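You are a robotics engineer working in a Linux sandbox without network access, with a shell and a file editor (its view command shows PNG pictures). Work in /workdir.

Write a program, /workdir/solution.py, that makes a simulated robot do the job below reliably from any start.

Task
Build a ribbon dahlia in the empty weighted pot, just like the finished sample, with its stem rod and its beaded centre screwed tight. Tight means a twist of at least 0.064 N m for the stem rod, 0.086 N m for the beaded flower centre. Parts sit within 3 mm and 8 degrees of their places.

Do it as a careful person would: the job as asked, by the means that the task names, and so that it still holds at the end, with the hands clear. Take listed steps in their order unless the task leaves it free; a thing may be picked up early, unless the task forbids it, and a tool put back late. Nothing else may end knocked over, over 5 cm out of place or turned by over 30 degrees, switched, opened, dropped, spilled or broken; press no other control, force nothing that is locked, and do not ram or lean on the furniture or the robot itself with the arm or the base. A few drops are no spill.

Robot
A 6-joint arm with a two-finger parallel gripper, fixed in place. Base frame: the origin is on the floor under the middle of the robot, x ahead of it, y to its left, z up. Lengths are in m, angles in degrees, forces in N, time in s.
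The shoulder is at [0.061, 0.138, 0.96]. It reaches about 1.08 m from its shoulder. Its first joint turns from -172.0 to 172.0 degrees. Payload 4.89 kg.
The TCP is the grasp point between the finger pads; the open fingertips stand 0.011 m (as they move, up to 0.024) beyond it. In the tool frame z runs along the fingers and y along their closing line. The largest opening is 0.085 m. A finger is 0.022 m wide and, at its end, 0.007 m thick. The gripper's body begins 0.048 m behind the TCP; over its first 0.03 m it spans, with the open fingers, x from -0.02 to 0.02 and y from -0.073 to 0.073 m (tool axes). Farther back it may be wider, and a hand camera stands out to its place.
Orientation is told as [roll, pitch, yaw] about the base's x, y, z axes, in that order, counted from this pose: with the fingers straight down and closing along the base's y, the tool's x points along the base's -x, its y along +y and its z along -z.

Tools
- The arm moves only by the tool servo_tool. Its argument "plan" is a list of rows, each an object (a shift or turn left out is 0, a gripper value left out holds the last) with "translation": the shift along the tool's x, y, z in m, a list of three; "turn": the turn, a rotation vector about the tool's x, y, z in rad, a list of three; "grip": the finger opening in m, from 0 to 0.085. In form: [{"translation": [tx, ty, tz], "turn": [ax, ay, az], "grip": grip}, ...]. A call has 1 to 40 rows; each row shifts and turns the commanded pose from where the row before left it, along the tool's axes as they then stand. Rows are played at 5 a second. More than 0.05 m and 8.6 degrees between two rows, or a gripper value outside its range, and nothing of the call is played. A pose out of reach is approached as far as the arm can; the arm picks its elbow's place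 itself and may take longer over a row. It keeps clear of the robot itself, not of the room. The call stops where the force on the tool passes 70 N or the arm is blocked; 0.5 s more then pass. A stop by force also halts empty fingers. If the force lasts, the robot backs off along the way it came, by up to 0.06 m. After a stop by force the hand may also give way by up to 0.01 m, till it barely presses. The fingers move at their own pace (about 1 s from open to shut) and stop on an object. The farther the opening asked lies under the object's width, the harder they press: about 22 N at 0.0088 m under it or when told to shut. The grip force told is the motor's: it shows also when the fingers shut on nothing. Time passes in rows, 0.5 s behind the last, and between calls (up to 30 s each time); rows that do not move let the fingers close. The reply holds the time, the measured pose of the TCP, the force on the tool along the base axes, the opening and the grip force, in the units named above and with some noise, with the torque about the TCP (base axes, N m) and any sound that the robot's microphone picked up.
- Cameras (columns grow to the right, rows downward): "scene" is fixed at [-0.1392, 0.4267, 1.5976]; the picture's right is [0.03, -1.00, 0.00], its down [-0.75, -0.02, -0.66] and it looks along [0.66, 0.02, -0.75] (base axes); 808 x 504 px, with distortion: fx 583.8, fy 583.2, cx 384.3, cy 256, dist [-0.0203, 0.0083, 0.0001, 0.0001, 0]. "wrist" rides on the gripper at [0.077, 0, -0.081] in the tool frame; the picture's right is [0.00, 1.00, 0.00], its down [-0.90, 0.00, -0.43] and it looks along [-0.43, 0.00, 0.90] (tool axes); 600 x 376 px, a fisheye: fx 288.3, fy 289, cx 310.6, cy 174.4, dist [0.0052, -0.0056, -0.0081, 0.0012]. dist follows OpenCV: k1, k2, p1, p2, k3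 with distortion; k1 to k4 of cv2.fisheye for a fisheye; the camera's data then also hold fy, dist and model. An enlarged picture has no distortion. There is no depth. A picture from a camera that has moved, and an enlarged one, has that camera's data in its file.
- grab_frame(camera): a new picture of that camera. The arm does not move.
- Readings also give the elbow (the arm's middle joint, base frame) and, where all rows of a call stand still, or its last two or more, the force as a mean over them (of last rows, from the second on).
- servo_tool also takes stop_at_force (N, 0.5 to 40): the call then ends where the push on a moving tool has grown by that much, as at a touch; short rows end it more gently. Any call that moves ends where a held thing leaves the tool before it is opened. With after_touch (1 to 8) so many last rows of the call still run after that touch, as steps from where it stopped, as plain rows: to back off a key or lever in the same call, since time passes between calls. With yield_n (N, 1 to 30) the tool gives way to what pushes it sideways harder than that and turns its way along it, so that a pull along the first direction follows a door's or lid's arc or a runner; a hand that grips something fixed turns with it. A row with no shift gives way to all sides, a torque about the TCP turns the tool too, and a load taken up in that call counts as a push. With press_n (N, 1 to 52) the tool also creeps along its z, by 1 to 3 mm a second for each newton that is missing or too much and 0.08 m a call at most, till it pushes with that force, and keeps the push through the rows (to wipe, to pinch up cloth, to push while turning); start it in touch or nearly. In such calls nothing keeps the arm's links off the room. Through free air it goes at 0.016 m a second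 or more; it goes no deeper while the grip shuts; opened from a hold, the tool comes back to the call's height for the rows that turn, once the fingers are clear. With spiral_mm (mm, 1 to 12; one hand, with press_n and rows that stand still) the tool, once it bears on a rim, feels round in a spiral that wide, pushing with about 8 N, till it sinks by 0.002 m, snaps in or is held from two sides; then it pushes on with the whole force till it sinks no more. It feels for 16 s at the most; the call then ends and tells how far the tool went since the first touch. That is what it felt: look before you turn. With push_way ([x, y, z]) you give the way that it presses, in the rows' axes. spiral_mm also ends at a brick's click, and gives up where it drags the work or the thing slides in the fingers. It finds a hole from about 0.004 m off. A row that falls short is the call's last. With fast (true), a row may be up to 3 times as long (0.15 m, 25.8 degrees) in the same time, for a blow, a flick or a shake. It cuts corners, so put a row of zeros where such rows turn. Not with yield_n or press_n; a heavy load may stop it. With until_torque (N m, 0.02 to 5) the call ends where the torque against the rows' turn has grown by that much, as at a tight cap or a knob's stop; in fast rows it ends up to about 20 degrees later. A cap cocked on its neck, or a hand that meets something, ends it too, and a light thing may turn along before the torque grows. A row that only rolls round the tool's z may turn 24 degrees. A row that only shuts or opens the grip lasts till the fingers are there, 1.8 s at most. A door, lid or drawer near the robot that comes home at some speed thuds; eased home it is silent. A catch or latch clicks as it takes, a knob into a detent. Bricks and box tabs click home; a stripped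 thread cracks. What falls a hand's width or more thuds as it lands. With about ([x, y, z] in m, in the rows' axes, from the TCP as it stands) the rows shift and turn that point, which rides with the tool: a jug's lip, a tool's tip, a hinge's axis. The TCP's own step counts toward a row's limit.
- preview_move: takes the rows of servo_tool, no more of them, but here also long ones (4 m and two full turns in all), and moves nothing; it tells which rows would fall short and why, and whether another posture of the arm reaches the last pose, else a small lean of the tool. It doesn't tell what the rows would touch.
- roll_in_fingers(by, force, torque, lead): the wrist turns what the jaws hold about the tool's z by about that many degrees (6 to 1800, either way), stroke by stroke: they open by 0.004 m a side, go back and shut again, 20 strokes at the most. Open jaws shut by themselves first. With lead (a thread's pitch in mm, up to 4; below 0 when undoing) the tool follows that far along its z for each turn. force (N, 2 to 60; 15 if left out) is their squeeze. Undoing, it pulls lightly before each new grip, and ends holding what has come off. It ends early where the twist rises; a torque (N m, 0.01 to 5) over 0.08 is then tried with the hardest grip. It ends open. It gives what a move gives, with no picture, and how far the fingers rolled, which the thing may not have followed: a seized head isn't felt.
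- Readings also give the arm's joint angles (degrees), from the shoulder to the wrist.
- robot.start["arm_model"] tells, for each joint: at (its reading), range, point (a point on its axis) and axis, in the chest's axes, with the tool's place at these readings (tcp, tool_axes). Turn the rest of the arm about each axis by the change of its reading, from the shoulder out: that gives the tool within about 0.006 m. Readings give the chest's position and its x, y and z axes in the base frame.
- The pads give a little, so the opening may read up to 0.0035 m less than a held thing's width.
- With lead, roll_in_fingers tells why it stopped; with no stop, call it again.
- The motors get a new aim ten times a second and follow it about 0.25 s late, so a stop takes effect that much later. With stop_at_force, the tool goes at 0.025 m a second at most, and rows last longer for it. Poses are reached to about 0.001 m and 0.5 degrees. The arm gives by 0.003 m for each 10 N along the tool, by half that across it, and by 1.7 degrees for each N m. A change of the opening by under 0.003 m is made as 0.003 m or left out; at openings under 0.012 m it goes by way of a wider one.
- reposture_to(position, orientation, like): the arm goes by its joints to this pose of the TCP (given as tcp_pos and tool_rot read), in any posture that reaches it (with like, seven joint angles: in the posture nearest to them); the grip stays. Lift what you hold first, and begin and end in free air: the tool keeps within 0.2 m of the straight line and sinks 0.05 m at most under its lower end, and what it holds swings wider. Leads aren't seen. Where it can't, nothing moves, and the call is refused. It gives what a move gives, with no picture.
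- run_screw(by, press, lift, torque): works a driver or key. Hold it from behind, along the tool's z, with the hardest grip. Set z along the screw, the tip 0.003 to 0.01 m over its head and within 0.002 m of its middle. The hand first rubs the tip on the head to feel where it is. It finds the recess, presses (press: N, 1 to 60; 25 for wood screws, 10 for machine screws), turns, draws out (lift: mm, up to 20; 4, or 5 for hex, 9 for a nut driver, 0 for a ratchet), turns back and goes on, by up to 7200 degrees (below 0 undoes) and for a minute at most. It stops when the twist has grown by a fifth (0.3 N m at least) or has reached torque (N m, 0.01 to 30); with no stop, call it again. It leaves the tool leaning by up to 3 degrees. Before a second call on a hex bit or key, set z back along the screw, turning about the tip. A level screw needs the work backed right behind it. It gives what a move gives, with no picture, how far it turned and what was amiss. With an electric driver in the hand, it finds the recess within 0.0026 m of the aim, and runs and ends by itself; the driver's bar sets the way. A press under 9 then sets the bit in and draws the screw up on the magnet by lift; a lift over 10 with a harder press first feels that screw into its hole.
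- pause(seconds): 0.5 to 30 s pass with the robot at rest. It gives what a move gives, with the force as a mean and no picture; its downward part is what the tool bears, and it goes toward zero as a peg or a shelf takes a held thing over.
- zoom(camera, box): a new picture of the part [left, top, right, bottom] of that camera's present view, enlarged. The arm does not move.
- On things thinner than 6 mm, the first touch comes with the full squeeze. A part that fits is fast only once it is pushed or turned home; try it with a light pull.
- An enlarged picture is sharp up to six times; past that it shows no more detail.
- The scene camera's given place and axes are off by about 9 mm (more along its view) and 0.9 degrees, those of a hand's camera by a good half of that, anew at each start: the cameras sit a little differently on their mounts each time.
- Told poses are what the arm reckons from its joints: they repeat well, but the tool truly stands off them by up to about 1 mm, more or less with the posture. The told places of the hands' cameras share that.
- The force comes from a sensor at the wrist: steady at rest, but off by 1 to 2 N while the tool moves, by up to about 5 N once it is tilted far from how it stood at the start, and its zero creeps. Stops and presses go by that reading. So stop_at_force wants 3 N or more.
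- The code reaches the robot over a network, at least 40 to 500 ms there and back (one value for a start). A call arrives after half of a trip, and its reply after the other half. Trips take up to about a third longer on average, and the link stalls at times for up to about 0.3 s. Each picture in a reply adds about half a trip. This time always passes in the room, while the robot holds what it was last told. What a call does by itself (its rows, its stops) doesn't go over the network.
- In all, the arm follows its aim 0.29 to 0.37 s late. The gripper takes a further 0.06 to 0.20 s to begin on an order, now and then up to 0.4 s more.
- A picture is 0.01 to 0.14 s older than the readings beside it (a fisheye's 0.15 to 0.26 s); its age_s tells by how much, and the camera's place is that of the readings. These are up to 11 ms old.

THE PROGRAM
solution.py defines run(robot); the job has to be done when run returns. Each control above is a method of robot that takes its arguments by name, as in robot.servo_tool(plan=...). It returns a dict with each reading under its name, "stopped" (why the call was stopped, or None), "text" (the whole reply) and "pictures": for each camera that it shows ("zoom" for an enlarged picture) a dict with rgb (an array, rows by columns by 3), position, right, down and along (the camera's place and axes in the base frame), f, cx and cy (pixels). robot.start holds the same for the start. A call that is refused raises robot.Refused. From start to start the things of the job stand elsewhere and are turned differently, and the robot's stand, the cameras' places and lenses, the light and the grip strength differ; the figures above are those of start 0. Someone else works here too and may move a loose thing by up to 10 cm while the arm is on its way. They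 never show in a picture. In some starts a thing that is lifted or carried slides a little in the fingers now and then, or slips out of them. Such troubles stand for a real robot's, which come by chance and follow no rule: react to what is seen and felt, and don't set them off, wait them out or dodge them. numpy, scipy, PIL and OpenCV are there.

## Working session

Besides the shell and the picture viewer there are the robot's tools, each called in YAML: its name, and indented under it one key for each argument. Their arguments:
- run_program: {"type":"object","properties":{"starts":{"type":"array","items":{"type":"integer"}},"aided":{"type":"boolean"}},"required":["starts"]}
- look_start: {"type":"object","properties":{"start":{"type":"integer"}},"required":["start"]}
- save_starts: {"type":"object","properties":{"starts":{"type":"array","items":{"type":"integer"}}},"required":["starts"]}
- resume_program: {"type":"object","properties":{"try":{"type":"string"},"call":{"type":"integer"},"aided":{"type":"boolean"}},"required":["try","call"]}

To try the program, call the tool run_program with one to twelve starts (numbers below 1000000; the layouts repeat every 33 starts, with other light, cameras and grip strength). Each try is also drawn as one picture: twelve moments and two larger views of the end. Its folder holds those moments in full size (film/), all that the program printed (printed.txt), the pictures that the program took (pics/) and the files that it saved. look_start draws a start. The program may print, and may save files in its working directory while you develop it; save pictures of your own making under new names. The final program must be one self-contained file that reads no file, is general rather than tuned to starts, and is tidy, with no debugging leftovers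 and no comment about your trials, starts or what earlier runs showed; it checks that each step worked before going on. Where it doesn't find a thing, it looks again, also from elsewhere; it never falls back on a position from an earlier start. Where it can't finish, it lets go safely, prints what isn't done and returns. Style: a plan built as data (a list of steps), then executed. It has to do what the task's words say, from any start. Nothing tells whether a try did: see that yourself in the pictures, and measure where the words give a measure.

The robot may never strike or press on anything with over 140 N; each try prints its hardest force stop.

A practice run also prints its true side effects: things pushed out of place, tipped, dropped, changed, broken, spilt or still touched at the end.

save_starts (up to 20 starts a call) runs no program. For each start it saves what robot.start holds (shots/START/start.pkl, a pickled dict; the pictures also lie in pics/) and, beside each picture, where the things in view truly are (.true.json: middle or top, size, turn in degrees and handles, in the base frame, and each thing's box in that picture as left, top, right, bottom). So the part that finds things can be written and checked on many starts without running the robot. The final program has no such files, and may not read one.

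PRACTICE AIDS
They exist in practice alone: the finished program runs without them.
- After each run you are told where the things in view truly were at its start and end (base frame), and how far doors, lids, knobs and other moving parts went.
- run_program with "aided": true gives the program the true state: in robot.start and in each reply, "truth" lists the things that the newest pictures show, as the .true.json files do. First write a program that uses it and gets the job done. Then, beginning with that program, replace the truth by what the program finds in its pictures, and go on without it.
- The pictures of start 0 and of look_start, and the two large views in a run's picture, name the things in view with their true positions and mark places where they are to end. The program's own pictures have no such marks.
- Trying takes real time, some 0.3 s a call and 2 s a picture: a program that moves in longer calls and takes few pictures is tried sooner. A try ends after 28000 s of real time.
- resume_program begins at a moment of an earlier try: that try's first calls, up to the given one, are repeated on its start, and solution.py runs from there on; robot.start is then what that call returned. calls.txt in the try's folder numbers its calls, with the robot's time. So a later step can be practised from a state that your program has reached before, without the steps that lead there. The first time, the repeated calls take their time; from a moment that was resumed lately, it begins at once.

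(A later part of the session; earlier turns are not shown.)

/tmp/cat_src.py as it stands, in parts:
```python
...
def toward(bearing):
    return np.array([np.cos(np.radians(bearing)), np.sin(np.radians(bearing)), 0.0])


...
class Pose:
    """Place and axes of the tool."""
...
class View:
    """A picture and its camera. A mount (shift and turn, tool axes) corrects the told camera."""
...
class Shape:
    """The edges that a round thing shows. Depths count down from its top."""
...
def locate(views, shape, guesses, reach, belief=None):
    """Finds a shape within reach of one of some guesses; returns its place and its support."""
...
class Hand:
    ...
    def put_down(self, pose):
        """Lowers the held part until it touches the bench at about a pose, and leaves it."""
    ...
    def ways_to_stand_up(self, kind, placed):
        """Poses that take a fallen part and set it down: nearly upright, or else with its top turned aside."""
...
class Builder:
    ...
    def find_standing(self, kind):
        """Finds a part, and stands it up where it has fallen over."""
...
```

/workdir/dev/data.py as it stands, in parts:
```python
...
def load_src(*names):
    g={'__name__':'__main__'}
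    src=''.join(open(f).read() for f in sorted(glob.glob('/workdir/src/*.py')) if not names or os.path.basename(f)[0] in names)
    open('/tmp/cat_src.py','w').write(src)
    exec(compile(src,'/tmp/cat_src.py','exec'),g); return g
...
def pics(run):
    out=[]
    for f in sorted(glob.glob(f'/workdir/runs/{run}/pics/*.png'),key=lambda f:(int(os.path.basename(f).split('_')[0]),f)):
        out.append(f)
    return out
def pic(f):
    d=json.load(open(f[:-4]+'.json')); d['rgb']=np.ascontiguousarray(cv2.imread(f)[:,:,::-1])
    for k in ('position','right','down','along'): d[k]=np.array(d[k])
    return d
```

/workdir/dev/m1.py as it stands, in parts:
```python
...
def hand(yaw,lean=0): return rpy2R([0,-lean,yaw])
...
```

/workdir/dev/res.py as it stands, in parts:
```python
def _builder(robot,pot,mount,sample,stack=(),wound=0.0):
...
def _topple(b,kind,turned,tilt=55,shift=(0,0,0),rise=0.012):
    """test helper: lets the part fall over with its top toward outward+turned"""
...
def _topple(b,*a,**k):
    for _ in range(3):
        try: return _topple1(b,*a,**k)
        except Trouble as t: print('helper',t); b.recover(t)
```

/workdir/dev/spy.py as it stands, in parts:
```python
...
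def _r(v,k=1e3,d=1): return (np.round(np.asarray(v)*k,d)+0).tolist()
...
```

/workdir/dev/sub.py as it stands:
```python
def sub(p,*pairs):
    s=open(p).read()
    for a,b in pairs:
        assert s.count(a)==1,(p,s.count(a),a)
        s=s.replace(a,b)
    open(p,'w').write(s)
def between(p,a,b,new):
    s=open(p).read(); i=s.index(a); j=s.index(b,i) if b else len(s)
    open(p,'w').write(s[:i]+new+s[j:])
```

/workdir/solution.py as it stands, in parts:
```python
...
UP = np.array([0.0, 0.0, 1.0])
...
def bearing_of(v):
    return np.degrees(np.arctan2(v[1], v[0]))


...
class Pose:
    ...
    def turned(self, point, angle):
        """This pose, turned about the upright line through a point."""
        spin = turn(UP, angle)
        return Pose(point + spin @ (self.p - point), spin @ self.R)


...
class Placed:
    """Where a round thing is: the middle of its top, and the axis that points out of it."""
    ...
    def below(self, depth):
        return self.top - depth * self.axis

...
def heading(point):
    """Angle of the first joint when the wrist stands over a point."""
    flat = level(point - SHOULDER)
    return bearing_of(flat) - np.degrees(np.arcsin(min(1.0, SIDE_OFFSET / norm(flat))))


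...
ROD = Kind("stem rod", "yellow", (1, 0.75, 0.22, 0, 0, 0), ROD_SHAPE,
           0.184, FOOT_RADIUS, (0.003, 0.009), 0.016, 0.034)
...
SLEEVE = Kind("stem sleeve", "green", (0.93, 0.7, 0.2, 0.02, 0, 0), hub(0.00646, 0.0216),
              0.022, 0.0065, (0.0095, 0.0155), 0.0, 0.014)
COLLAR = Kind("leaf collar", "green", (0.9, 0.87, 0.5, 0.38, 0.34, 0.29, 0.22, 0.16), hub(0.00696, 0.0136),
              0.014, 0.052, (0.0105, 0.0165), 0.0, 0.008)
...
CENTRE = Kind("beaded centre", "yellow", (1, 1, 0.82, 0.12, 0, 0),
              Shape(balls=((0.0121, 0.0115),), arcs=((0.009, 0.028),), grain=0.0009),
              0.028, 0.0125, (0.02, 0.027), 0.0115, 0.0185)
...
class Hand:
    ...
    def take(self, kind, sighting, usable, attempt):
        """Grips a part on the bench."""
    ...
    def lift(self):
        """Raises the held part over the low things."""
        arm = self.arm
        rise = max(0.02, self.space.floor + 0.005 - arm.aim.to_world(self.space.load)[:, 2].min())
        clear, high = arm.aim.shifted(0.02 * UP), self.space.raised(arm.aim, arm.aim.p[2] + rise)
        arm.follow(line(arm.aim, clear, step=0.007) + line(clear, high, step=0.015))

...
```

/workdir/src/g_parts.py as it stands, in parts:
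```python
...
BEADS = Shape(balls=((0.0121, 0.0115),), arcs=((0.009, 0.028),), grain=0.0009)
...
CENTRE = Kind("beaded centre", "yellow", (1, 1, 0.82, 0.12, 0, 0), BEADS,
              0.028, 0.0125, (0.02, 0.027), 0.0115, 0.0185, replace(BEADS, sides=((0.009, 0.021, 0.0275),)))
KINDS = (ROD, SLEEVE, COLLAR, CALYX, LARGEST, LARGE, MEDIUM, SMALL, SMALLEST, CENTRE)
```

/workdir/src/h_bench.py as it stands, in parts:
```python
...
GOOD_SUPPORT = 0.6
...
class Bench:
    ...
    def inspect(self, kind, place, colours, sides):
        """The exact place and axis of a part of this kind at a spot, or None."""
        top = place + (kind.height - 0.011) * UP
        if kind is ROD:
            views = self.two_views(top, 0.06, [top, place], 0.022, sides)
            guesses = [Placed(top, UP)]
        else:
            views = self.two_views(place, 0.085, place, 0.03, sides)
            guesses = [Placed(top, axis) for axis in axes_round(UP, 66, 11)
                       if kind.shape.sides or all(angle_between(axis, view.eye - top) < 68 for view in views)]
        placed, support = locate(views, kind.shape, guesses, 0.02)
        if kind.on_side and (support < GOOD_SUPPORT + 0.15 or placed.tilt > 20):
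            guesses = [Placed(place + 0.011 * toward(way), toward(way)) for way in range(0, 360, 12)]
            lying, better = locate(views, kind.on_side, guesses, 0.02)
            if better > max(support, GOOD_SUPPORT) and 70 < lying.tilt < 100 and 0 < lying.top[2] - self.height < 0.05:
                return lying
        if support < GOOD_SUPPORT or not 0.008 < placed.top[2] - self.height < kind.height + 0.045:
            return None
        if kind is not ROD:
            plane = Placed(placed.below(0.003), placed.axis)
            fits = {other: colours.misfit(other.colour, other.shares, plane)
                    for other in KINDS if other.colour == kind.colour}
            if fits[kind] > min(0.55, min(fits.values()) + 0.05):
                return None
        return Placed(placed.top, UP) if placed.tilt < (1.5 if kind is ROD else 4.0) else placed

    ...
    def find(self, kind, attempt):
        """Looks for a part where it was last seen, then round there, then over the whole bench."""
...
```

```bash
cd /workdir && cp dev/solution_032.py solution.py; grep -v -E "touch" runs/042_start441/log.txt | cut -c1-200 | head -60
```

```text
     0 inspect     c21 su 0.74 top [800.5, 244.0, 807.5] tilt 3.9 off [-1.8, -0.1, 0.7] | beaded flowe d[-0.5, 0.0] z[0.778, 0.806] tilt 0
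     2 inspect     c21 su 0.52 top [810.3, 249.3, 795.6] tilt 90.8 off [-3.0, 5.2, 5.8] | beaded flowe d[-10.3, -5.3] z[0.778, 0.806] tilt 0
   grasp beaded centre turned 0 lean -0
     4 take        c26 su 0.78 top [799.7, 244.4, 807.5] tilt 1.8 off [-0.7, 0.4, -0.1] | beaded flowe d[0.3, -0.4] z[0.778, 0.806] tilt 0
   lifted width 0.0245 held [-0.1, 0.0, 5.9] [0.01, 0.0, -1.0]
   toppled [([0.795, 0.256, 0.79], 77)]
     5 inspect     c43 su 0.70 top [792.0, 270.2, 792.3] tilt 81.6 off [-3.5, 11.7, -14.5] | beaded flowe d[3.0, -14.2] z[0.771, 0.81] tilt 77
     7 inspect     c43 su 0.67 top [791.9, 270.1, 791.8] tilt 82.9 off [-14.5, 11.6, 2.0] | beaded flowe d[3.1, -14.1] z[0.771, 0.81] tilt 77
     9 take        c47 su 0.67 top [791.6, 269.9, 792.7] tilt 81.2 off [-0.4, -0.3, 0.4] | beaded flowe d[3.4, -13.9] z[0.771, 0.81] tilt 77
   lifted width 0.0245 held [10.3, 0.0, 10.6] [0.79, 0.0, -0.62]
   stood up beaded centre from bearing 96
    10 inspect     c62 su 0.72 top [796.9, 258.2, 807.4] tilt 4.3 off [-2.1, 2.1, 0.6] | beaded flowe d[-0.9, -1.2] z[0.778, 0.806] tilt 0
    12 inspect     c62 su 0.47 top [808.2, 258.3, 795.3] tilt 88.5 off [-1.8, 2.2, 5.5] | beaded flowe d[-12.2, -1.3] z[0.778, 0.806] tilt 0
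   standing [796.9, 258.2, 807.4] 4.286584427877238
    14 inspect     c68 su 0.71 top [796.3, 258.4, 807.2] tilt 3.7 off [-1.6, 3.7, 0.4] | beaded flowe d[-0.3, -1.4] z[0.778, 0.806] tilt 0
    16 inspect     c68 su 0.51 top [806.8, 261.7, 796.1] tilt 89.7 off [-2.1, 7.0, 6.3] | beaded flowe d[-10.8, -4.7] z[0.778, 0.806] tilt 0
   grasp beaded centre turned 0 lean -0
    18 take        c71 su 0.75 top [795.9, 257.7, 807.4] tilt 1.2 off [-0.4, -0.7, 0.2] | beaded flowe d[0.1, -0.7] z[0.778, 0.806] tilt 0
   lifted width 0.024 held [-0.3, 0.0, 6.8] [0.0, 0.0, -1.0]
   EXC StopIteration()
   toppled [([0.782, 0.248, 0.79], 90)]
    19 inspect     c88 su 0.51 top [774.5, 244.3, 799.9] tilt 38.3 off [-7.8, -6.2, -6.9] | beaded flowe d[7.5, 3.7] z[0.773, 0.807] tilt 90
    21 inspect     c88 su 0.65 top [772.3, 240.2, 788.3] tilt 97.8 off [-20.9, -10.2, -1.5] | beaded flowe d[9.7, 7.8] z[0.773, 0.807] tilt 90
    23 take        c92 su 0.55 top [772.2, 240.5, 788.1] tilt 97.2 off [-0.2, 0.3, -0.2] | beaded flowe d[9.8, 7.5] z[0.773, 0.807] tilt 90
   lifted width 0.0245 held [11.4, 0.0, 13.0] [0.93, 0.0, -0.38]
   stood up beaded centre from bearing -147
    24 inspect     c107 su 0.72 top [783.7, 248.5, 807.7] tilt 3.4 off [-0.2, 2.9, 0.9] | beaded flowe d[-0.7, -0.5] z[0.778, 0.806] tilt 0
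    26 inspect     c107 su 0.49 top [794.2, 245.8, 795.7] tilt 93.5 off [-0.7, 0.1, 5.9] | beaded flowe d[-11.2, 2.2] z[0.778, 0.806] tilt 0
   standing [783.7, 248.5, 807.7] 0.0
```

```bash
cd /workdir && ls runs/031_start441/pics | head -5; ls runs/042_start441/film | head -20
```

```text
000_scene.json
000_scene.png
000_wrist.json
000_wrist.png
001_wrist.json
00_661s.png
01_661s.png
02_698s.png
03_698s.png
04_735s.png
05_735s.png
06_776s.png
07_776s.png
08_818s.png
09_818s.png
10_851s.png
11_851s.png
```

View /workdir/runs/042_start441/film.png

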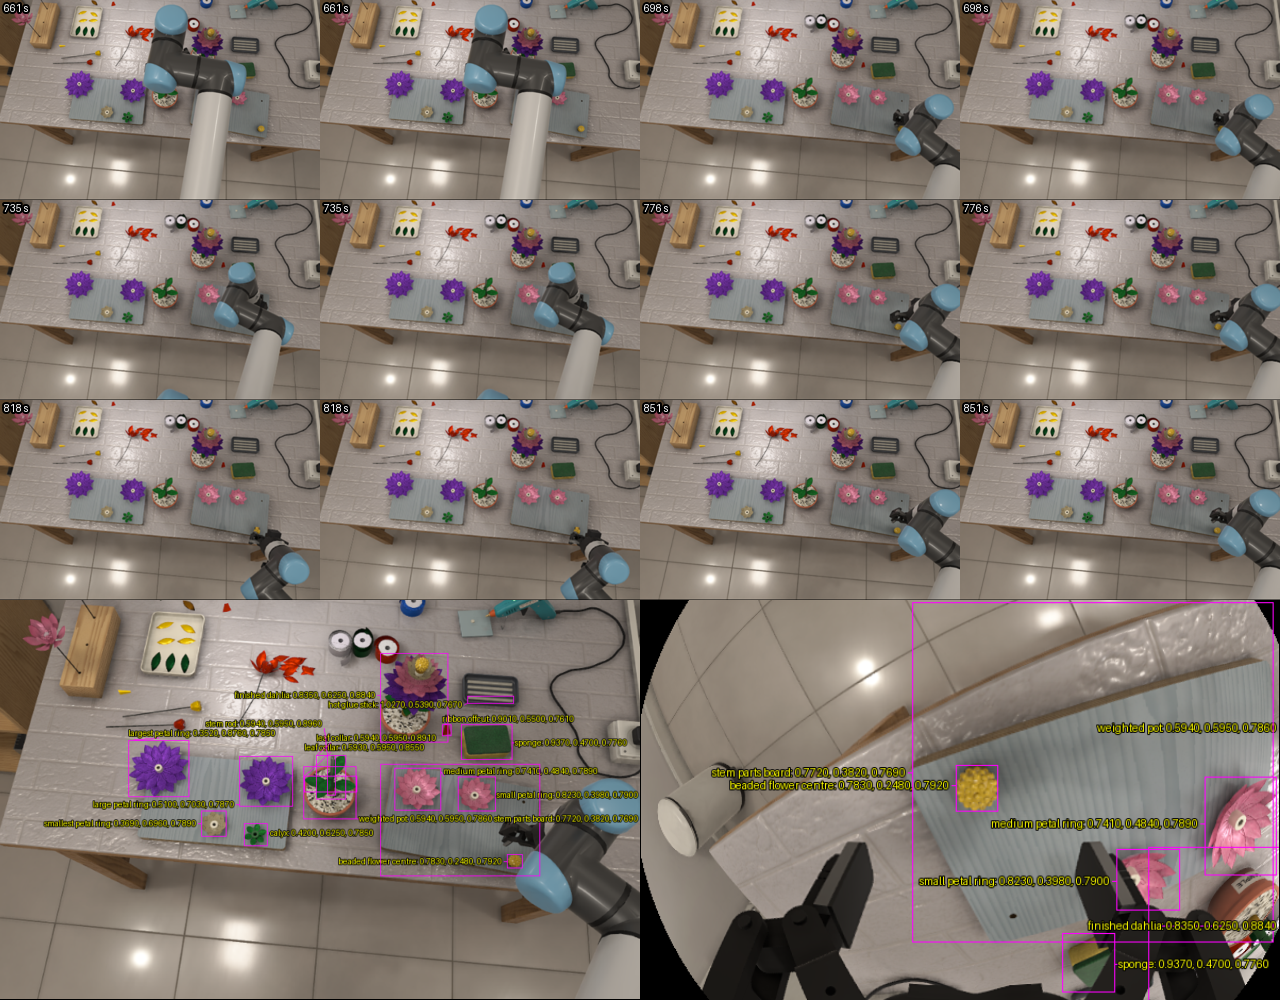

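```bash
cd /workdir && python - <<'EOF'
import sys; sys.path.insert(0,'dev')
from sub import *
sub('src/h_bench.py',("70 < lying.tilt < 100","70 < lying.tilt < 110"),
 ("        return Placed(placed.top, UP) if placed.tilt < (1.5 if kind is ROD else 4.0) else placed",
  "        return Placed(placed.top, UP) if placed.tilt < {ROD: 1.5, CENTRE: 7.0}.get(kind, 4.0) else placed"))
EOF
./build.sh spy; cat dev/res.py >> solution.py; cat >> solution.py <<'EOF'

def _run(robot):
    b=_builder(robot,[594.0,594.5,812.8],([-1.1,-0.5,-1.1],[0.21,0.86,0.21]),np.array([0.838,0.632,0]),[ROD,SLEEVE,COLLAR,SLEEVE,COLLAR],2200)
    try:
        _topple(b,CENTRE,100); b.attempt=1
        s=b.bench.find(CENTRE,1); g=s.placed.below(0.014)-0.0125*UP
        pose=list(b.hand.ways_to_stand_up(CENTRE,s.placed))[-1][0]
        b.hand.take(CENTRE,s,pose,0.003); b.hand.lift(); b.hand.put_down(pose.turned(g,heading(g)+10-bearing_of(s.placed.axis)))
        s=b.find_standing(CENTRE); print('   standing',_r(s.placed.top),s.placed.tilt)
    except (Trouble,StopIteration) as e:
        print('   EXC',repr(e))
    try:
        _topple(b,CENTRE,-100,shift=(0.065,-0.075,-0.018)); b.attempt=1
        s=b.find_standing(CENTRE); print('   standing',_r(s.placed.top),s.placed.tilt)
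    except (Trouble,StopIteration) as e:
        print('   EXC',repr(e))
EOF
```

```text
1892 solution.py
```

resume_program:
  try: "031_start441"
  call: 385
  aided: true

```text
start 441: the program ran to its end; ended at 824 s after 100 calls; force stops 0; side effects: none; picture: runs/043_start441/film.png
truly, at the start (base frame, m): weighted pot middle [0.594, 0.592, 0.786], turned -54.0 degrees; stem sleeve middle [0.651, 0.445, 0.789], turned -51.0 degrees; leaf collar middle [0.73, 0.329, 0.785], turned -51.0 degrees; stem sleeve middle [0.682, 0.406, 0.789], turned -51.0 degrees; leaf collar middle [0.805, 0.312, 0.785], turned -51.0 degrees; calyx middle [0.42, 0.625, 0.785], turned 157.0 degrees; largest petal ring middle [0.352, 0.876, 0.785], turned -133.0 degrees; large petal ring middle [0.51, 0.703, 0.787], turned 44.0 degrees; medium petal ring middle [0.741, 0.484, 0.789], turned -51.0 degrees; small petal ring middle [0.824, 0.398, 0.79], turned -51.0 degrees; smallest petal ring middle [0.369, 0.696, 0.789], turned -45.0 degrees; stem rod middle [0.897, 0.322, 0.862], turned -51.0 degrees; beaded flower centre middle [0.8, 0.244, 0.792], turned -51.0 degrees; stem parts board middle [0.772, 0.382, 0.769], turned -51.0 degrees
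truly, at the end (base frame, m): weighted pot middle [0.594, 0.595, 0.786], turned -61.0 degrees; leaf collar middle [0.593, 0.595, 0.855], turned -48.0 degrees; leaf collar middle [0.594, 0.595, 0.891], turned 20.0 degrees; largest petal ring middle [0.352, 0.876, 0.785], turned -133.0 degrees; large petal ring middle [0.51, 0.703, 0.787], turned 44.0 degrees; medium petal ring middle [0.741, 0.484, 0.789], turned -51.0 degrees; small petal ring middle [0.823, 0.398, 0.79], turned -51.0 degrees; smallest petal ring middle [0.369, 0.696, 0.789], turned -45.0 degrees; stem rod middle [0.594, 0.595, 0.896], turned 107.0 degrees; beaded flower centre middle [0.862, 0.184, 0.772], turned 169.0 degrees; flower heart middle [0.437, 0.999, 0.766], turned 45.0 degrees; flower heart middle [0.387, 0.993, 0.766], turned 38.0 degrees; ribbon flower middle [0.618, 0.893, 0.775], turned -45.0 degrees; ribbon leaf middle [0.552, 1.069, 0.766], its own corners [[0.549, 1.053, 0.765], [0.567, 1.076, 0.765], [0.556, 1.084, 0.765], [0.538, 1.061, 0.765]], 100% lying open; petal board middle [0.406, 0.741, 0.769], turned -45.0 degrees; ribbon leaf middle [0.528, 1.093, 0.766], its own corners [[0.522, 1.078, 0.765], [0.544, 1.098, 0.765], [0.533, 1.109, 0.765], [0.512, 1.088, 0.765]], 100% lying open
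```

```bash
cd /workdir && cp dev/solution_032.py solution.py; grep -v -E "touch" runs/043_start441/log.txt | cut -c1-200 | head -60
```

```text
     0 inspect     c21 su 0.76 top [799.7, 245.4, 807.5] tilt 5.4 off [-4.0, 2.3, 0.7] | beaded flowe d[0.3, -1.4] z[0.778, 0.806] tilt 0
   grasp beaded centre turned 0 lean -0
     2 take        c25 su 0.77 top [799.3, 244.7, 807.5] tilt 1.5 off [-0.4, -0.7, 0.0] | beaded flowe d[0.7, -0.7] z[0.778, 0.806] tilt 0
   lifted width 0.0245 held [0.2, 0.0, 5.9] [0.0, 0.0, -1.0]
   toppled [([0.796, 0.259, 0.79], 77)]
     3 inspect     c42 su 0.71 top [792.7, 272.6, 792.4] tilt 80.9 off [-3.5, 11.2, -14.4] | beaded flowe d[3.3, -13.6] z[0.77, 0.81] tilt 77
     5 inspect     c42 su 0.68 top [792.7, 272.6, 792.3] tilt 81.2 off [-14.5, 11.2, 2.5] | beaded flowe d[3.3, -13.6] z[0.77, 0.81] tilt 77
     7 take        c45 su 0.61 top [792.0, 272.6, 792.6] tilt 81.2 off [-0.7, 0.0, 0.1] | beaded flowe d[4.0, -13.6] z[0.77, 0.81] tilt 77
   lifted width 0.0245 held [-13.7, 0.0, 12.1] [-0.99, 0.0, -0.16]
     8 inspect     c60 su 0.69 top [805.6, 265.6, 800.7] tilt 33.6 off [5.9, 2.4, -6.1] | beaded flowe d[-7.6, -4.6] z[0.773, 0.807] tilt 90
    10 inspect     c60 su 0.65 top [810.6, 266.8, 790.0] tilt 94.6 off [-0.1, 3.7, 0.2] | beaded flowe d[-12.6, -5.8] z[0.773, 0.807] tilt 90
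   standing [805.6, 265.6, 800.7] 33.57675070765501
    12 inspect     c66 su 0.70 top [804.9, 265.0, 801.7] tilt 30.1 off [7.3, 4.4, -5.1] | beaded flowe d[-6.9, -4.0] z[0.773, 0.807] tilt 90
    14 inspect     c66 su 0.68 top [810.6, 267.0, 790.4] tilt 93.9 off [2.0, 6.4, 0.6] | beaded flowe d[-12.6, -6.0] z[0.773, 0.807] tilt 90
   grasp beaded centre turned 10 lean 10
    16 take        c71 su 0.61 top [804.8, 265.0, 801.7] tilt 29.8 off [-0.1, 0.0, 0.0] | beaded flowe d[-6.8, -4.0] z[0.773, 0.807] tilt 90
   lifted width 0.024 held [-1.9, 0.0, 7.6] [-0.17, 0.0, -0.98]
   toppled [([0.862, 0.184, 0.772], 90)]
    17 inspect     c88 su 0.48 top [862.7, 200.4, 773.0] tilt 80.1 off [4.9, 10.0, -33.8] | beaded flowe d[-0.7, -16.4] z[0.757, 0.788] tilt 90
    19 inspect     c88 su 0.38 top [856.9, 174.6, 779.2] tilt 87.5 off [-11.9, -15.8, -10.6] | beaded flowe d[5.1, 9.4] z[0.757, 0.788] tilt 90
    21 inspect     c100 su 0.81 top [497.9, 950.8, 782.9] tilt 35.6 off [7.2, 5.4, -23.9] | flower heart d[-60.9, 48.2] z[0.747, 0.786] tilt 87
    23 inspect     c100 su 0.54 top [514.1, 954.9, 772.7] tilt 87.4 off [12.4, 9.5, -17.1] | flower heart d[-77.1, 44.1] z[0.747, 0.786] tilt 87
   standing [497.9, 950.8, 782.9] 35.58279870819592
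```

```bash
cd /workdir && python -c "
import cv2,numpy as np
im=cv2.imread('runs/043_start441/fits0.jpg'); t=[im[200*(k//10):200*(k//10)+200,200*(k%10):200*(k%10)+200] for k in (8,9,10,11,17,18,19,20,21,22,23,24)]
cv2.imwrite('view/a.png',np.vstack([np.hstack(t[:6]),np.hstack(t[6:])]))"
```

```text
(no output)
```

View /workdir/view/a.png

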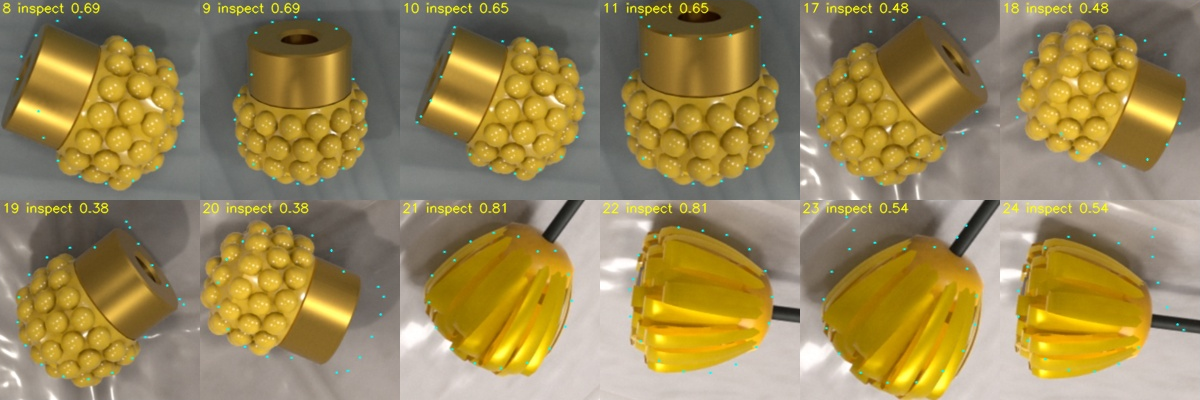

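```bash
cd /workdir && cat dev/replay.py dev/data.py | head -60; ls runs/043_start441/pics | head -40; python -c "
import pickle
for r in ('042','043'):
  for i,e in enumerate(pickle.load(open('runs/%s_start441/log.pkl'%r,'rb'))): print(r,i,e[0],[v[0] for v in e[1]],e[2].round(4),round(e[4],2))"
```

```text
from data import *
def entries(run,g,who=None):
    log=pickle.load(open(f'/workdir/runs/{run}/log.pkl','rb'))
    calls=[int(l.split()[0]) for l in open(f'/workdir/runs/{run}/calls.txt') if l.split()[3] in('zoom','grab_frame')]
    fs=[f for f in pics(run) if not os.path.basename(f).startswith('000')]
    byc=dict(zip(calls,fs)); out=[]
    for w,vs,top,axis,su in log:
        if who and w!=who: continue
        views=[]
        for c,p,R,eye,axes in vs:
            v=g['View'](pic(byc[c]),g['Pose'](p,R)); v.eye,v.axes=eye,axes; views.append(v)
        out.append((w,views,g['Placed'](top,axis),su))
    return out
import pickle,numpy as np,glob,os,sys
def load_src(*names):
    g={'__name__':'__main__'}
    src=''.join(open(f).read() for f in sorted(glob.glob('/workdir/src/*.py')) if not names or os.path.basename(f)[0] in names)
    open('/tmp/cat_src.py','w').write(src)
    exec(compile(src,'/tmp/cat_src.py','exec'),g); return g
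RUNS={17:'015_start17',**{s:f'016_start{s}' for s in (0,5,8,18,22,27,31,32)}}
def data(s): return pickle.load(open(f'/workdir/runs/{RUNS[s]}/data.pkl','rb'))
def sheet(imgs,out,cols,size,labels=None):
    from PIL import Image,ImageDraw
    h=int(size*max(i.shape[0]/i.shape[1] for i in imgs)); rows=(len(imgs)+cols-1)//cols
    im=Image.new('RGB',(cols*size,rows*h))
    for i,a in enumerate(imgs):
        a=Image.fromarray(np.ascontiguousarray(a)); a=a.resize((size,int(a.size[1]*size/a.size[0])),Image.LANCZOS)
        if labels: ImageDraw.Draw(a).text((3,3),str(labels[i]),fill=(255,255,0))
        im.paste(a,((i%cols)*size,(i//cols)*h))
    im.save(out)
import json,cv2
def pics(run):
    out=[]
    for f in sorted(glob.glob(f'/workdir/runs/{run}/pics/*.png'),key=lambda f:(int(os.path.basename(f).split('_')[0]),f)):
        out.append(f)
    return out
def pic(f):
    d=json.load(open(f[:-4]+'.json')); d['rgb']=np.ascontiguousarray(cv2.imread(f)[:,:,::-1])
    for k in ('position','right','down','along'): d[k]=np.array(d[k])
    return d
430_wrist.json
430_wrist.png
431_wrist.json
431_wrist.png
432_wrist.json
432_wrist.png
435_wrist.json
435_wrist.png
436_zoom.json
436_zoom.png
438_wrist.json
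438_wrist.png
439_zoom.json
439_zoom.png
441_wrist.json
441_wrist.png
442_zoom.json
442_zoom.png
444_wrist.json
444_wrist.png
445_zoom.json
445_zoom.png
447_wrist.json
447_wrist.png
449_zoom.json
449_zoom.png
451_zoom.json
451_zoom.png
455_zoom.json
455_zoom.png
467_wrist.json
467_wrist.png
469_wrist.json
469_wrist.png
471_zoom.json
471_zoom.png
473_zoom.json
473_zoom.png
476_zoom.json
476_zoom.png
042 0 inspect [19, 21] [0.8005 0.244  0.8075] 0.74
042 1 inspect [19, 21] [0.8103 0.2493 0.7956] 0.52
042 2 take [26] [0.7997 0.2444 0.8075] 0.78
042 3 inspect [41, 43] [0.792  0.2702 0.7923] 0.7
042 4 inspect [41, 43] [0.7919 0.2701 0.7918] 0.67
042 5 take [47] [0.7916 0.2699 0.7927] 0.67
042 6 inspect [60, 62] [0.7969 0.2582 0.8074] 0.72
042 7 inspect [60, 62] [0.8082 0.2583 0.7953] 0.47
042 8 inspect [66, 68] [0.7963 0.2584 0.8072] 0.71
042 9 inspect [66, 68] [0.8068 0.2617 0.7961] 0.51
042 10 take [71] [0.7959 0.2577 0.8074] 0.75
042 11 inspect [86, 88] [0.7745 0.2443 0.7999] 0.51
042 12 inspect [86, 88] [0.7723 0.2402 0.7883] 0.65
042 13 take [92] [0.7722 0.2405 0.7881] 0.55
042 14 inspect [105, 107] [0.7837 0.2485 0.8077] 0.72
042 15 inspect [105, 107] [0.7942 0.2458 0.7957] 0.49
043 0 inspect [19, 21] [0.7997 0.2454 0.8075] 0.76
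043 1 take [25] [0.7993 0.2447 0.8075] 0.77
043 2 inspect [40, 42] [0.7927 0.2726 0.7924] 0.71
043 3 inspect [40, 42] [0.7927 0.2726 0.7923] 0.68
043 4 take [45] [0.792  0.2726 0.7926] 0.61
043 5 inspect [58, 60] [0.8056 0.2656 0.8007] 0.69
043 6 inspect [58, 60] [0.8106 0.2668 0.79  ] 0.65
043 7 inspect [64, 66] [0.8049 0.265  0.8017] 0.7
043 8 inspect [64, 66] [0.8106 0.267  0.7904] 0.68
043 9 take [71] [0.8048 0.265  0.8017] 0.61
043 10 inspect [86, 88] [0.8627 0.2004 0.773 ] 0.48
043 11 inspect [86, 88] [0.8569 0.1746 0.7792] 0.38
043 12 inspect [98, 100] [0.4979 0.9508 0.7829] 0.81
043 13 inspect [98, 100] [0.5141 0.9549 0.7727] 0.54
```

```bash
cd /workdir/dev && cat > t_side.py <<'EOF'
from data import *
g=load_src(); globals().update(g)
def load(run,i,base=385):
    e=pickle.load(open(f'/workdir/runs/{run}_start441/log.pkl','rb'))[i]
    calls=[int(l.split()[0]) for l in open(f'/workdir/runs/{run}_start441/calls.txt') if l.split()[3] in('zoom','grab_frame')]
    fs=[f for f in pics(run+'_start441') if not os.path.basename(f).startswith('000')]
    calls=[c for c in calls if c>base][-len(fs):]; byc=dict(zip(calls,fs)); views=[]
    for c,p,R,eye,axes in e[1]:
        v=View(pic(byc[c+base]),Pose(p,R)); v.eye,v.axes=eye,axes; views.append(v)
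    return views
CASES=[('042',3,(0.7955,0.2585),'lie 102'),('042',11,(0.7823,0.2505),'lie -143'),('043',2,(0.7962,0.2614),'lie 102'),('043',5,(0.7997,0.2632),'lie 23'),('043',7,(0.7976,0.2606),'lie 23'),('043',10,(0.8578,0.1904),'table -95'),
 ('043',12,(0.4907,0.9454),'heart'),('042',0,(0.8023,0.2441),'stands'),('042',6,(0.799,0.2561),'stands'),('042',14,(0.7839,0.2456),'stands')]
S={'old':CENTRE.on_side,
 'a':Shape(balls=((0.0121,0.0115),),arcs=((0.009,0.028),(0.009,0.0185)),sides=((0.009,0.019,0.0275),)*3,grain=0.0009),
 'b':Shape(balls=((0.0121,0.0115),),arcs=((0.009,0.028),(0.009,0.0185)),sides=((0.009,0.019,0.0275),)*2,grain=0.0006),
 'c':Shape(arcs=((0.009,0.028),(0.009,0.0185),(0.0115,0.0115))[:2],sides=((0.009,0.019,0.0275),),grain=0.0005),
 'd':Shape(balls=((0.0121,0.0115),),arcs=((0.009,0.028),(0.009,0.0185))*2,sides=((0.009,0.019,0.0275),)*4,grain=0.0008)}
if __name__=='__main__':
  for run,i,xy,name in CASES:
    views=load(run,i); place=np.array([*xy,0.7898]); s='%-10s'%name
    for k,shape in S.items():
        pl,su=locate(views,shape,[Placed(place+0.011*toward(w),toward(w)) for w in range(0,360,12)],0.02)
        s+=' | %s %.2f b%4.0f t%3.0f z%.0f'%(k,su,bearing_of(pl.axis),pl.tilt,1e3*pl.below(0.0115)[2])
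    print(s)
EOF
python t_side.py
```

```text
lie 102    | old 0.34 b-146 t 81 z751 | a 0.26 b 122 t 93 z766 | b 0.28 b 109 t 85 z781 | c 0.32 b 116 t 89 z777 | d 0.37 b 109 t 79 z782
lie -143   | old 0.44 b-133 t 87 z809 | a 0.25 b  94 t 95 z797 | b 0.20 b-134 t 92 z809 | c 0.01 b -73 t 85 z830 | d 0.12 b -59 t 93 z813
lie 102    | old 0.31 b 107 t 77 z770 | a 0.27 b 133 t 79 z748 | b 0.24 b 103 t 97 z763 | c 0.35 b 110 t 83 z784 | d 0.31 b 107 t 87 z771
lie 23     | old 0.55 b  86 t 95 z798 | a 0.45 b  81 t100 z798 | b 0.47 b  82 t 98 z797 | c 0.33 b  86 t 88 z806 | d 0.38 b  82 t 99 z794
lie 23     | old 0.46 b  22 t 87 z794 | a 0.32 b 169 t 82 z783 | b 0.35 b 177 t 88 z799 | c 0.37 b  16 t 91 z800 | d 0.34 b-164 t 88 z795
table -95  | old 0.39 b -97 t 85 z776 | a 0.29 b 168 t 96 z759 | b 0.20 b 166 t 87 z760 | c 0.35 b -36 t 91 z783 | d 0.29 b 157 t 90 z773
heart      | old 0.56 b -13 t 90 z771 | a 0.48 b-170 t 86 z770 | b 0.47 b-154 t 85 z767 | c 0.34 b -48 t 90 z801 | d 0.38 b-154 t 91 z774
stands     | old 0.42 b  25 t 87 z792 | a 0.31 b 135 t 80 z792 | b 0.34 b  11 t 91 z795 | c 0.23 b -25 t 83 z796 | d 0.28 b 121 t 89 z785
stands     | old 0.40 b 116 t 97 z803 | a 0.37 b 130 t 88 z808 | b 0.30 b 142 t 83 z812 | c 0.13 b-145 t 90 z809 | d 0.26 b 155 t 89 z811
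stands     | old 0.32 b 145 t 90 z774 | a 0.24 b 106 t 95 z768 | b 0.22 b 180 t 82 z772 | c 0.16 b-170 t 88 z792 | d 0.16 b-166 t 95 z784
```

```bash
cd /workdir && sed -n '384,392p' runs/043_start441/calls.txt | cut -c1-100; grep -E "zoom" runs/043_start441/calls.txt | tail -22 | awk '{printf "%s ",$1}'; echo; ls runs/043_start441/pics | grep zoom.png | tr '\n' ' '
```

```text
384 661.0 s zoom
385 661.4 s grab_frame
386 661.6 s grab_frame
387 661.9 s grab_frame
388 663.0 s servo_tool
389 666.2 s servo_tool
390 666.4 s grab_frame
391 666.6 s zoom
392 669.1 s servo_tool
349 382 384 391 394 397 400 404 406 410 425 427 430 443 445 449 451 456 471 473 483 485 
436_zoom.png 439_zoom.png 442_zoom.png 445_zoom.png 449_zoom.png 451_zoom.png 455_zoom.png 471_zoom.png 473_zoom.png 476_zoom.png 490_zoom.png 492_zoom.png 496_zoom.png 498_zoom.png 503_zoom.png 519_zoom.png 521_zoom.png 532_zoom.png 534_zoom.png 
```

```bash
cd /workdir/dev && sed -i "s/in('zoom','grab_frame')\]/=='zoom']/; s/if not os.path.basename(f).startswith('000')\]/if 'zoom' in f]/" t_side.py && python t_side.py
```

```text
lie 102    | old 0.68 b 107 t 83 z790 | a 0.63 b 107 t 82 z791 | b 0.62 b 106 t 85 z792 | c 0.73 b 108 t 80 z792 | d 0.66 b 110 t 75 z793
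lie -143   | old 0.65 b-138 t 98 z790 | a 0.58 b-139 t 98 z791 | b 0.65 b-141 t 94 z790 | c 0.81 b  37 t 92 z791 | d 0.66 b-140 t 95 z791
lie 102    | old 0.68 b 105 t 81 z791 | a 0.64 b 105 t 83 z792 | b 0.63 b 106 t 83 z792 | c 0.74 b 110 t 76 z792 | d 0.63 b 105 t 80 z791
lie 23     | old 0.65 b  20 t 95 z791 | a 0.58 b  20 t 95 z791 | b 0.59 b  19 t 95 z791 | c 0.77 b  22 t 89 z793 | d 0.56 b  19 t 95 z791
lie 23     | old 0.67 b  21 t 94 z791 | a 0.61 b  20 t 94 z791 | b 0.62 b  20 t 94 z791 | c 0.70 b  21 t 89 z792 | d 0.56 b  20 t 94 z791
table -95  | old 0.42 b-105 t 85 z779 | a 0.55 b -99 t 96 z773 | b 0.29 b -96 t 91 z767 | c 0.36 b  79 t 91 z779 | d 0.33 b-101 t 90 z768
heart      | old 0.54 b   1 t 87 z772 | a 0.54 b-126 t 76 z774 | b 0.46 b-125 t 87 z774 | c 0.40 b-118 t 95 z771 | d 0.40 b-125 t 83 z778
stands     | old 0.52 b  26 t 91 z796 | a 0.37 b -58 t 92 z793 | b 0.31 b  28 t 89 z793 | c 0.12 b-132 t 86 z800 | d 0.29 b   9 t 92 z791
stands     | old 0.47 b -45 t 93 z796 | a 0.29 b -46 t 92 z788 | b 0.27 b 172 t 92 z791 | c 0.22 b-147 t 87 z788 | d 0.19 b-153 t 90 z802
stands     | old 0.50 b -16 t 93 z796 | a 0.26 b -38 t 89 z789 | b 0.27 b 145 t 90 z791 | c 0.36 b  36 t 83 z775 | d 0.23 b-129 t 89 z794
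```

```bash
cd /workdir && python - <<'EOF'
import sys; sys.path.insert(0,'dev')
from sub import *
between('src/h_bench.py',"        if kind.on_side and (support","        if support < GOOD_SUPPORT or not 0.008",
'''        if kind.on_side and (support < GOOD_SUPPORT or placed.tilt > 20):
            guesses = [Placed(place + 0.011 * toward(way), toward(way)) for way in range(0, 360, 12)]
            lying, fit = locate(views, kind.on_side, guesses, 0.02)
            if fit > GOOD_SUPPORT - 0.05 and abs(lying.tilt - 90) < 20 and 0 < lying.top[2] - self.height < 0.05:
                return lying
            if kind is CENTRE:  # a ball cannot rest half over
                return None
''')
sub('src/g_parts.py',("0.0185, replace(BEADS, sides=((0.009, 0.021, 0.0275),)))","0.0185,\n              replace(BEADS, arcs=(*BEADS.arcs, (0.009, 0.0185)), sides=((0.009, 0.019, 0.0275),) * 3))"))
EOF
./build.sh spy; cat dev/res.py >> solution.py; sed -n '/^def _run(robot):$/,$p' runs/043_start441/solution.py | sed '1i\\' >> solution.py; tail -18 solution.py | head -5
```

```text
1895 solution.py
        try: return _topple1(b,*a,**k)
        except Trouble as t: print('helper',t); b.recover(t)

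def _run(robot):
    b=_builder(robot,[594.0,594.5,812.8],([-1.1,-0.5,-1.1],[0.21,0.86,0.21]),np.array([0.838,0.632,0]),[ROD,SLEEVE,COLLAR,SLEEVE,COLLAR],2200)
```

resume_program:
  try: "031_start441"
  call: 385
  aided: true

```text
start 441: the program ran to its end; ended at 848 s after 113 calls; force stops 0; side effects: none; picture: runs/044_start441/film.png
truly, at the start (base frame, m): weighted pot middle [0.594, 0.592, 0.786], turned -54.0 degrees; stem sleeve middle [0.651, 0.445, 0.789], turned -51.0 degrees; leaf collar middle [0.73, 0.329, 0.785], turned -51.0 degrees; stem sleeve middle [0.682, 0.406, 0.789], turned -51.0 degrees; leaf collar middle [0.805, 0.312, 0.785], turned -51.0 degrees; calyx middle [0.42, 0.625, 0.785], turned 157.0 degrees; largest petal ring middle [0.352, 0.876, 0.785], turned -133.0 degrees; large petal ring middle [0.51, 0.703, 0.787], turned 44.0 degrees; medium petal ring middle [0.741, 0.484, 0.789], turned -51.0 degrees; small petal ring middle [0.824, 0.398, 0.79], turned -51.0 degrees; smallest petal ring middle [0.369, 0.696, 0.789], turned -45.0 degrees; stem rod middle [0.897, 0.322, 0.862], turned -51.0 degrees; beaded flower centre middle [0.8, 0.244, 0.792], turned -51.0 degrees; stem parts board middle [0.772, 0.382, 0.769], turned -51.0 degrees
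truly, at the end (base frame, m): weighted pot middle [0.594, 0.595, 0.786], turned -61.0 degrees; leaf collar middle [0.593, 0.595, 0.855], turned -48.0 degrees; leaf collar middle [0.594, 0.595, 0.891], turned 20.0 degrees; calyx middle [0.42, 0.625, 0.785], turned 157.0 degrees; largest petal ring middle [0.352, 0.876, 0.785], turned -133.0 degrees; large petal ring middle [0.51, 0.703, 0.787], turned 44.0 degrees; medium petal ring middle [0.741, 0.484, 0.789], turned -51.0 degrees; small petal ring middle [0.823, 0.398, 0.79], turned -51.0 degrees; smallest petal ring middle [0.369, 0.696, 0.789], turned -45.0 degrees; stem rod middle [0.594, 0.595, 0.896], turned 107.0 degrees; beaded flower centre middle [0.794, 0.263, 0.79], turned 50.0 degrees; stem parts board middle [0.772, 0.382, 0.769], turned -51.0 degrees; sponge middle [0.937, 0.47, 0.776]; ribbon offcut middle [0.901, 0.55, 0.761], its own corners [[0.883, 0.546, 0.762], [0.9, 0.536, 0.762], [0.914, 0.557, 0.761], [0.907, 0.561, 0.761]], 100% lying open; finished dahlia middle [0.835, 0.625, 0.884], turned -57.0 degrees; hot glue stick middle [1.027, 0.539, 0.767], turned 45.0 degrees
c89 helper the fingers cannot get at the beaded centre
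c96 helper the fingers cannot get at the beaded centre
c103 helper the fingers cannot get at the beaded centre
```

```bash
cd /workdir && cp dev/solution_032.py solution.py; grep -v -E "touch" runs/044_start441/log.txt | cut -c1-170 | head -60
```

```text
     0 inspect     c21 su 0.78 top [800.6, 244.2, 807.3] tilt 3.8 off [-1.6, 2.6, 0.5] | beaded flowe d[-0.6, -0.2] z[0.778, 0.806] tilt 0
   grasp beaded centre turned 0 lean -0
     2 take        c25 su 0.77 top [799.8, 244.5, 807.2] tilt 1.9 off [-0.8, 0.3, -0.1] | beaded flowe d[0.2, -0.5] z[0.778, 0.806] tilt 0
   lifted width 0.0245 held [0.5, 0.0, 6.0] [0.0, 0.0, -1.0]
   toppled [([0.799, 0.259, 0.79], 77)]
     3 inspect     c42 su 0.73 top [796.9, 273.6, 791.8] tilt 82.1 off [-1.7, 11.9, -15.0] | beaded flowe d[2.1, -14.6] z[0.771, 0.81] tilt 77
     5 inspect     c42 su 0.66 top [795.0, 273.8, 796.1] tilt 75.2 off [-14.6, 12.1, 6.3] | beaded flowe d[4.0, -14.8] z[0.771, 0.81] tilt 77
     7 take        c46 su 0.62 top [795.4, 273.0, 796.0] tilt 75.7 off [0.5, -0.8, -0.1] | beaded flowe d[3.6, -14.0] z[0.771, 0.81] tilt 77
   lifted width 0.024 held [-14.0, 0.0, 9.7] [-0.97, 0.0, -0.26]
     8 inspect     c61 su 0.57 top [804.1, 262.0, 802.1] tilt 25.1 off [6.7, 0.7, -4.7] | beaded flowe d[-7.1, -2.0] z[0.771, 0.81] tilt 78
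    10 inspect     c61 su 0.56 top [810.2, 265.0, 792.3] tilt 83.5 off [1.7, 3.7, 2.5] | beaded flowe d[-13.2, -5.0] z[0.771, 0.81] tilt 78
    12 take        c64 su 0.54 top [809.8, 264.9, 792.5] tilt 84.3 off [-0.3, -0.1, 0.2] | beaded flowe d[-12.8, -4.9] z[0.771, 0.81] tilt 78
   lifted width 0.024 held [-13.7, 0.0, 12.6] [-0.99, 0.0, -0.12]
   stood up beaded centre from bearing 9
    13 inspect     c79 su 0.72 top [783.6, 272.2, 789.5] tilt 95.2 off [-9.6, 7.7, -17.3] | beaded flowe d[10.4, -9.2] z[0.773, 0.807] tilt 90
    15 inspect     c79 su 0.67 top [783.2, 272.8, 791.4] tilt 91.7 off [-21.0, 8.4, 1.6] | beaded flowe d[10.8, -9.8] z[0.773, 0.807] tilt 90
    17 take        c83 su 0.43 top [783.1, 273.4, 791.2] tilt 91.7 off [-0.1, 0.5, -0.1] | beaded flowe d[10.9, -10.4] z[0.773, 0.807] tilt 90
   EXC Trouble('the beaded centre is no longer where it was')
    18 inspect     c89 su 0.48 top [784.8, 267.3, 798.8] tilt 46.5 off [-6.9, 2.5, -8.0] | beaded flowe d[9.2, -4.3] z[0.773, 0.807] tilt 90
    20 inspect     c89 su 0.64 top [784.0, 272.9, 789.8] tilt 97.1 off [-18.7, 8.1, 0.0] | beaded flowe d[10.0, -9.9] z[0.773, 0.807] tilt 90
helper the fingers cannot get at the beaded centre
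    22 inspect     c96 su 0.47 top [785.4, 267.1, 797.9] tilt 45.1 off [-7.1, 2.2, -8.9] | beaded flowe d[8.6, -4.1] z[0.773, 0.807] tilt 90
    24 inspect     c96 su 0.64 top [784.2, 272.7, 789.7] tilt 97.2 off [-19.3, 7.9, -0.1] | beaded flowe d[9.8, -9.7] z[0.773, 0.807] tilt 90
helper the fingers cannot get at the beaded centre
    26 inspect     c103 su 0.49 top [784.9, 267.6, 797.2] tilt 48.4 off [-7.7, 2.9, -9.6] | beaded flowe d[9.1, -4.6] z[0.773, 0.807] tilt 90
    28 inspect     c103 su 0.65 top [784.3, 272.8, 789.1] tilt 96.7 off [-19.3, 8.0, -0.7] | beaded flowe d[9.7, -9.8] z[0.773, 0.807] tilt 90
helper the fingers cannot get at the beaded centre
    30 inspect     c110 su 0.72 top [784.1, 273.0, 789.6] tilt 97.1 off [-8.8, 8.3, -17.2] | beaded flowe d[9.9, -10.0] z[0.773, 0.807] tilt 90
    32 inspect     c110 su 0.67 top [784.0, 273.1, 790.2] tilt 94.0 off [-19.9, 8.3, 0.4] | beaded flowe d[10.0, -10.1] z[0.773, 0.807] tilt 90
    34 take        c113 su 0.42 top [783.7, 273.1, 790.0] tilt 93.4 off [-0.3, 0.0, -0.1] | beaded flowe d[10.3, -10.1] z[0.773, 0.807] tilt 90
   EXC Trouble('the beaded centre is no longer where it was')
```

```bash
cd /workdir/dev && python -c "
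import pickle
for i,e in enumerate(pickle.load(open('../runs/044_start441/log.pkl','rb'))): print(i,e[0],[v[0] for v in e[1]],end='; ')"; echo; cat > t_side2.py <<'EOF'
from t_side import *
CASES+=[('044',5,(0.7974,0.2613),'lie 20'),('044',8,(0.7932,0.2645),'lie 135'),('044',11,(0.7917,0.2648),'lie 135')]
A=((0.009,0.028),(0.009,0.0185)); H=((0.009,0.019,0.0275),)
S={'e':Shape(arcs=A,sides=H+((0.0118,0.008,0.015),),grain=0.0005),
 'f':Shape(arcs=A*3,sides=H*5,balls=((0.0121,0.0115),),grain=0.0006),
 'g':Shape(arcs=A,sides=H*2+((0.0118,0.008,0.015),),grain=0.0007),
 'h':Shape(arcs=A*2,sides=H*3,balls=((0.0121,0.0115),),grain=0.0007)}
for run,i,xy,name in CASES:
    views=load(run,i); place=np.array([*xy,0.7898]); s='%-10s'%name
    for k,shape in S.items():
        pl,su=locate(views,shape,[Placed(place+0.011*toward(w),toward(w)) for w in range(0,360,12)],0.02)
        s+=' | %s %.2f b%4.0f t%3.0f z%.0f'%(k,su,bearing_of(pl.axis),pl.tilt,1e3*pl.below(0.0115)[2])
    print(s)
EOF
python t_side2.py
```

```text
0 inspect [19, 21]; 1 take [25]; 2 inspect [40, 42]; 3 inspect [40, 42]; 4 take [46]; 5 inspect [59, 61]; 6 inspect [59, 61]; 7 take [64]; 8 inspect [77, 79]; 9 inspect [77, 79]; 10 take [83]; 11 inspect [87, 89]; 12 inspect [87, 89]; 13 inspect [94, 96]; 14 inspect [94, 96]; 15 inspect [101, 103]; 16 inspect [101, 103]; 17 inspect [108, 110]; 18 inspect [108, 110]; 19 take [113]; 
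lie 102    | old 0.63 b 107 t 82 z791 | a 0.63 b 107 t 82 z791 | b 0.62 b 106 t 85 z792 | c 0.73 b 108 t 80 z792 | d 0.66 b 110 t 75 z793
lie -143   | old 0.58 b-139 t 98 z791 | a 0.58 b-139 t 98 z791 | b 0.65 b-141 t 94 z790 | c 0.81 b  37 t 92 z791 | d 0.66 b-140 t 95 z791
lie 102    | old 0.64 b 105 t 83 z792 | a 0.64 b 105 t 83 z792 | b 0.63 b 106 t 83 z792 | c 0.74 b 110 t 76 z792 | d 0.63 b 105 t 80 z791
lie 23     | old 0.58 b  20 t 95 z791 | a 0.58 b  20 t 95 z791 | b 0.59 b  19 t 95 z791 | c 0.77 b  22 t 89 z793 | d 0.56 b  19 t 95 z791
lie 23     | old 0.61 b  20 t 94 z791 | a 0.61 b  20 t 94 z791 | b 0.62 b  20 t 94 z791 | c 0.70 b  21 t 89 z792 | d 0.56 b  20 t 94 z791
table -95  | old 0.55 b -99 t 96 z773 | a 0.55 b -99 t 96 z773 | b 0.29 b -96 t 91 z767 | c 0.36 b  79 t 91 z779 | d 0.33 b-101 t 90 z768
heart      | old 0.54 b-126 t 76 z774 | a 0.54 b-126 t 76 z774 | b 0.46 b-125 t 87 z774 | c 0.40 b-118 t 95 z771 | d 0.40 b-125 t 83 z778
stands     | old 0.37 b -58 t 92 z793 | a 0.37 b -58 t 92 z793 | b 0.31 b  28 t 89 z793 | c 0.12 b-132 t 86 z800 | d 0.29 b   9 t 92 z791
stands     | old 0.29 b -46 t 92 z788 | a 0.29 b -46 t 92 z788 | b 0.27 b 172 t 92 z791 | c 0.22 b-147 t 87 z788 | d 0.19 b-153 t 90 z802
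stands     | old 0.26 b -38 t 89 z789 | a 0.26 b -38 t 89 z789 | b 0.27 b 145 t 90 z791 | c 0.36 b  36 t 83 z775 | d 0.23 b-129 t 89 z794
lie 102    | e 0.72 b 108 t 74 z793 | f 0.67 b 109 t 77 z793 | g 0.69 b 109 t 76 z793 | h 0.65 b 109 t 76 z793
lie -143   | e 0.78 b-143 t 89 z792 | f 0.70 b-143 t 88 z792 | g 0.72 b-143 t 88 z792 | h 0.66 b-142 t 89 z792
lie 102    | e 0.72 b 110 t 76 z792 | f 0.64 b 107 t 79 z792 | g 0.64 b 110 t 77 z792 | h 0.61 b 108 t 79 z792
lie 23     | e 0.70 b  21 t 91 z792 | f 0.63 b  21 t 91 z792 | g 0.65 b  21 t 89 z792 | h 0.60 b  19 t 94 z791
lie 23     | e 0.71 b  21 t 89 z792 | f 0.63 b  20 t 94 z791 | g 0.59 b  21 t 88 z792 | h 0.60 b  20 t 94 z791
table -95  | e 0.37 b 159 t 93 z783 | f 0.34 b-105 t 90 z777 | g 0.35 b-105 t 89 z778 | h 0.30 b 158 t 93 z771
heart      | e 0.34 b-113 t 85 z776 | f 0.30 b-121 t 91 z775 | g 0.31 b  47 t100 z769 | h 0.37 b-133 t 92 z778
stands     | e 0.31 b 155 t 89 z791 | f 0.24 b -63 t 92 z787 | g 0.29 b-170 t 85 z793 | h 0.27 b  26 t 86 z793
stands     | e 0.23 b-147 t 94 z791 | f 0.17 b-143 t 91 z792 | g 0.26 b  34 t 99 z789 | h 0.24 b-110 t 87 z791
stands     | e 0.18 b  39 t 73 z766 | f 0.17 b 131 t 91 z777 | g 0.32 b-144 t 81 z796 | h 0.26 b-145 t 82 z796
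lie 20     | e 0.64 b  17 t 81 z791 | f 0.64 b  17 t 82 z791 | g 0.64 b  17 t 79 z792 | h 0.57 b  18 t 83 z791
lie 135    | e 0.76 b 138 t 89 z792 | f 0.73 b 139 t 92 z792 | g 0.76 b 139 t 91 z792 | h 0.70 b 139 t 91 z792
lie 135    | e 0.80 b 138 t 89 z792 | f 0.75 b 138 t 90 z792 | g 0.78 b 140 t 89 z793 | h 0.72 b 139 t 91 z792
```

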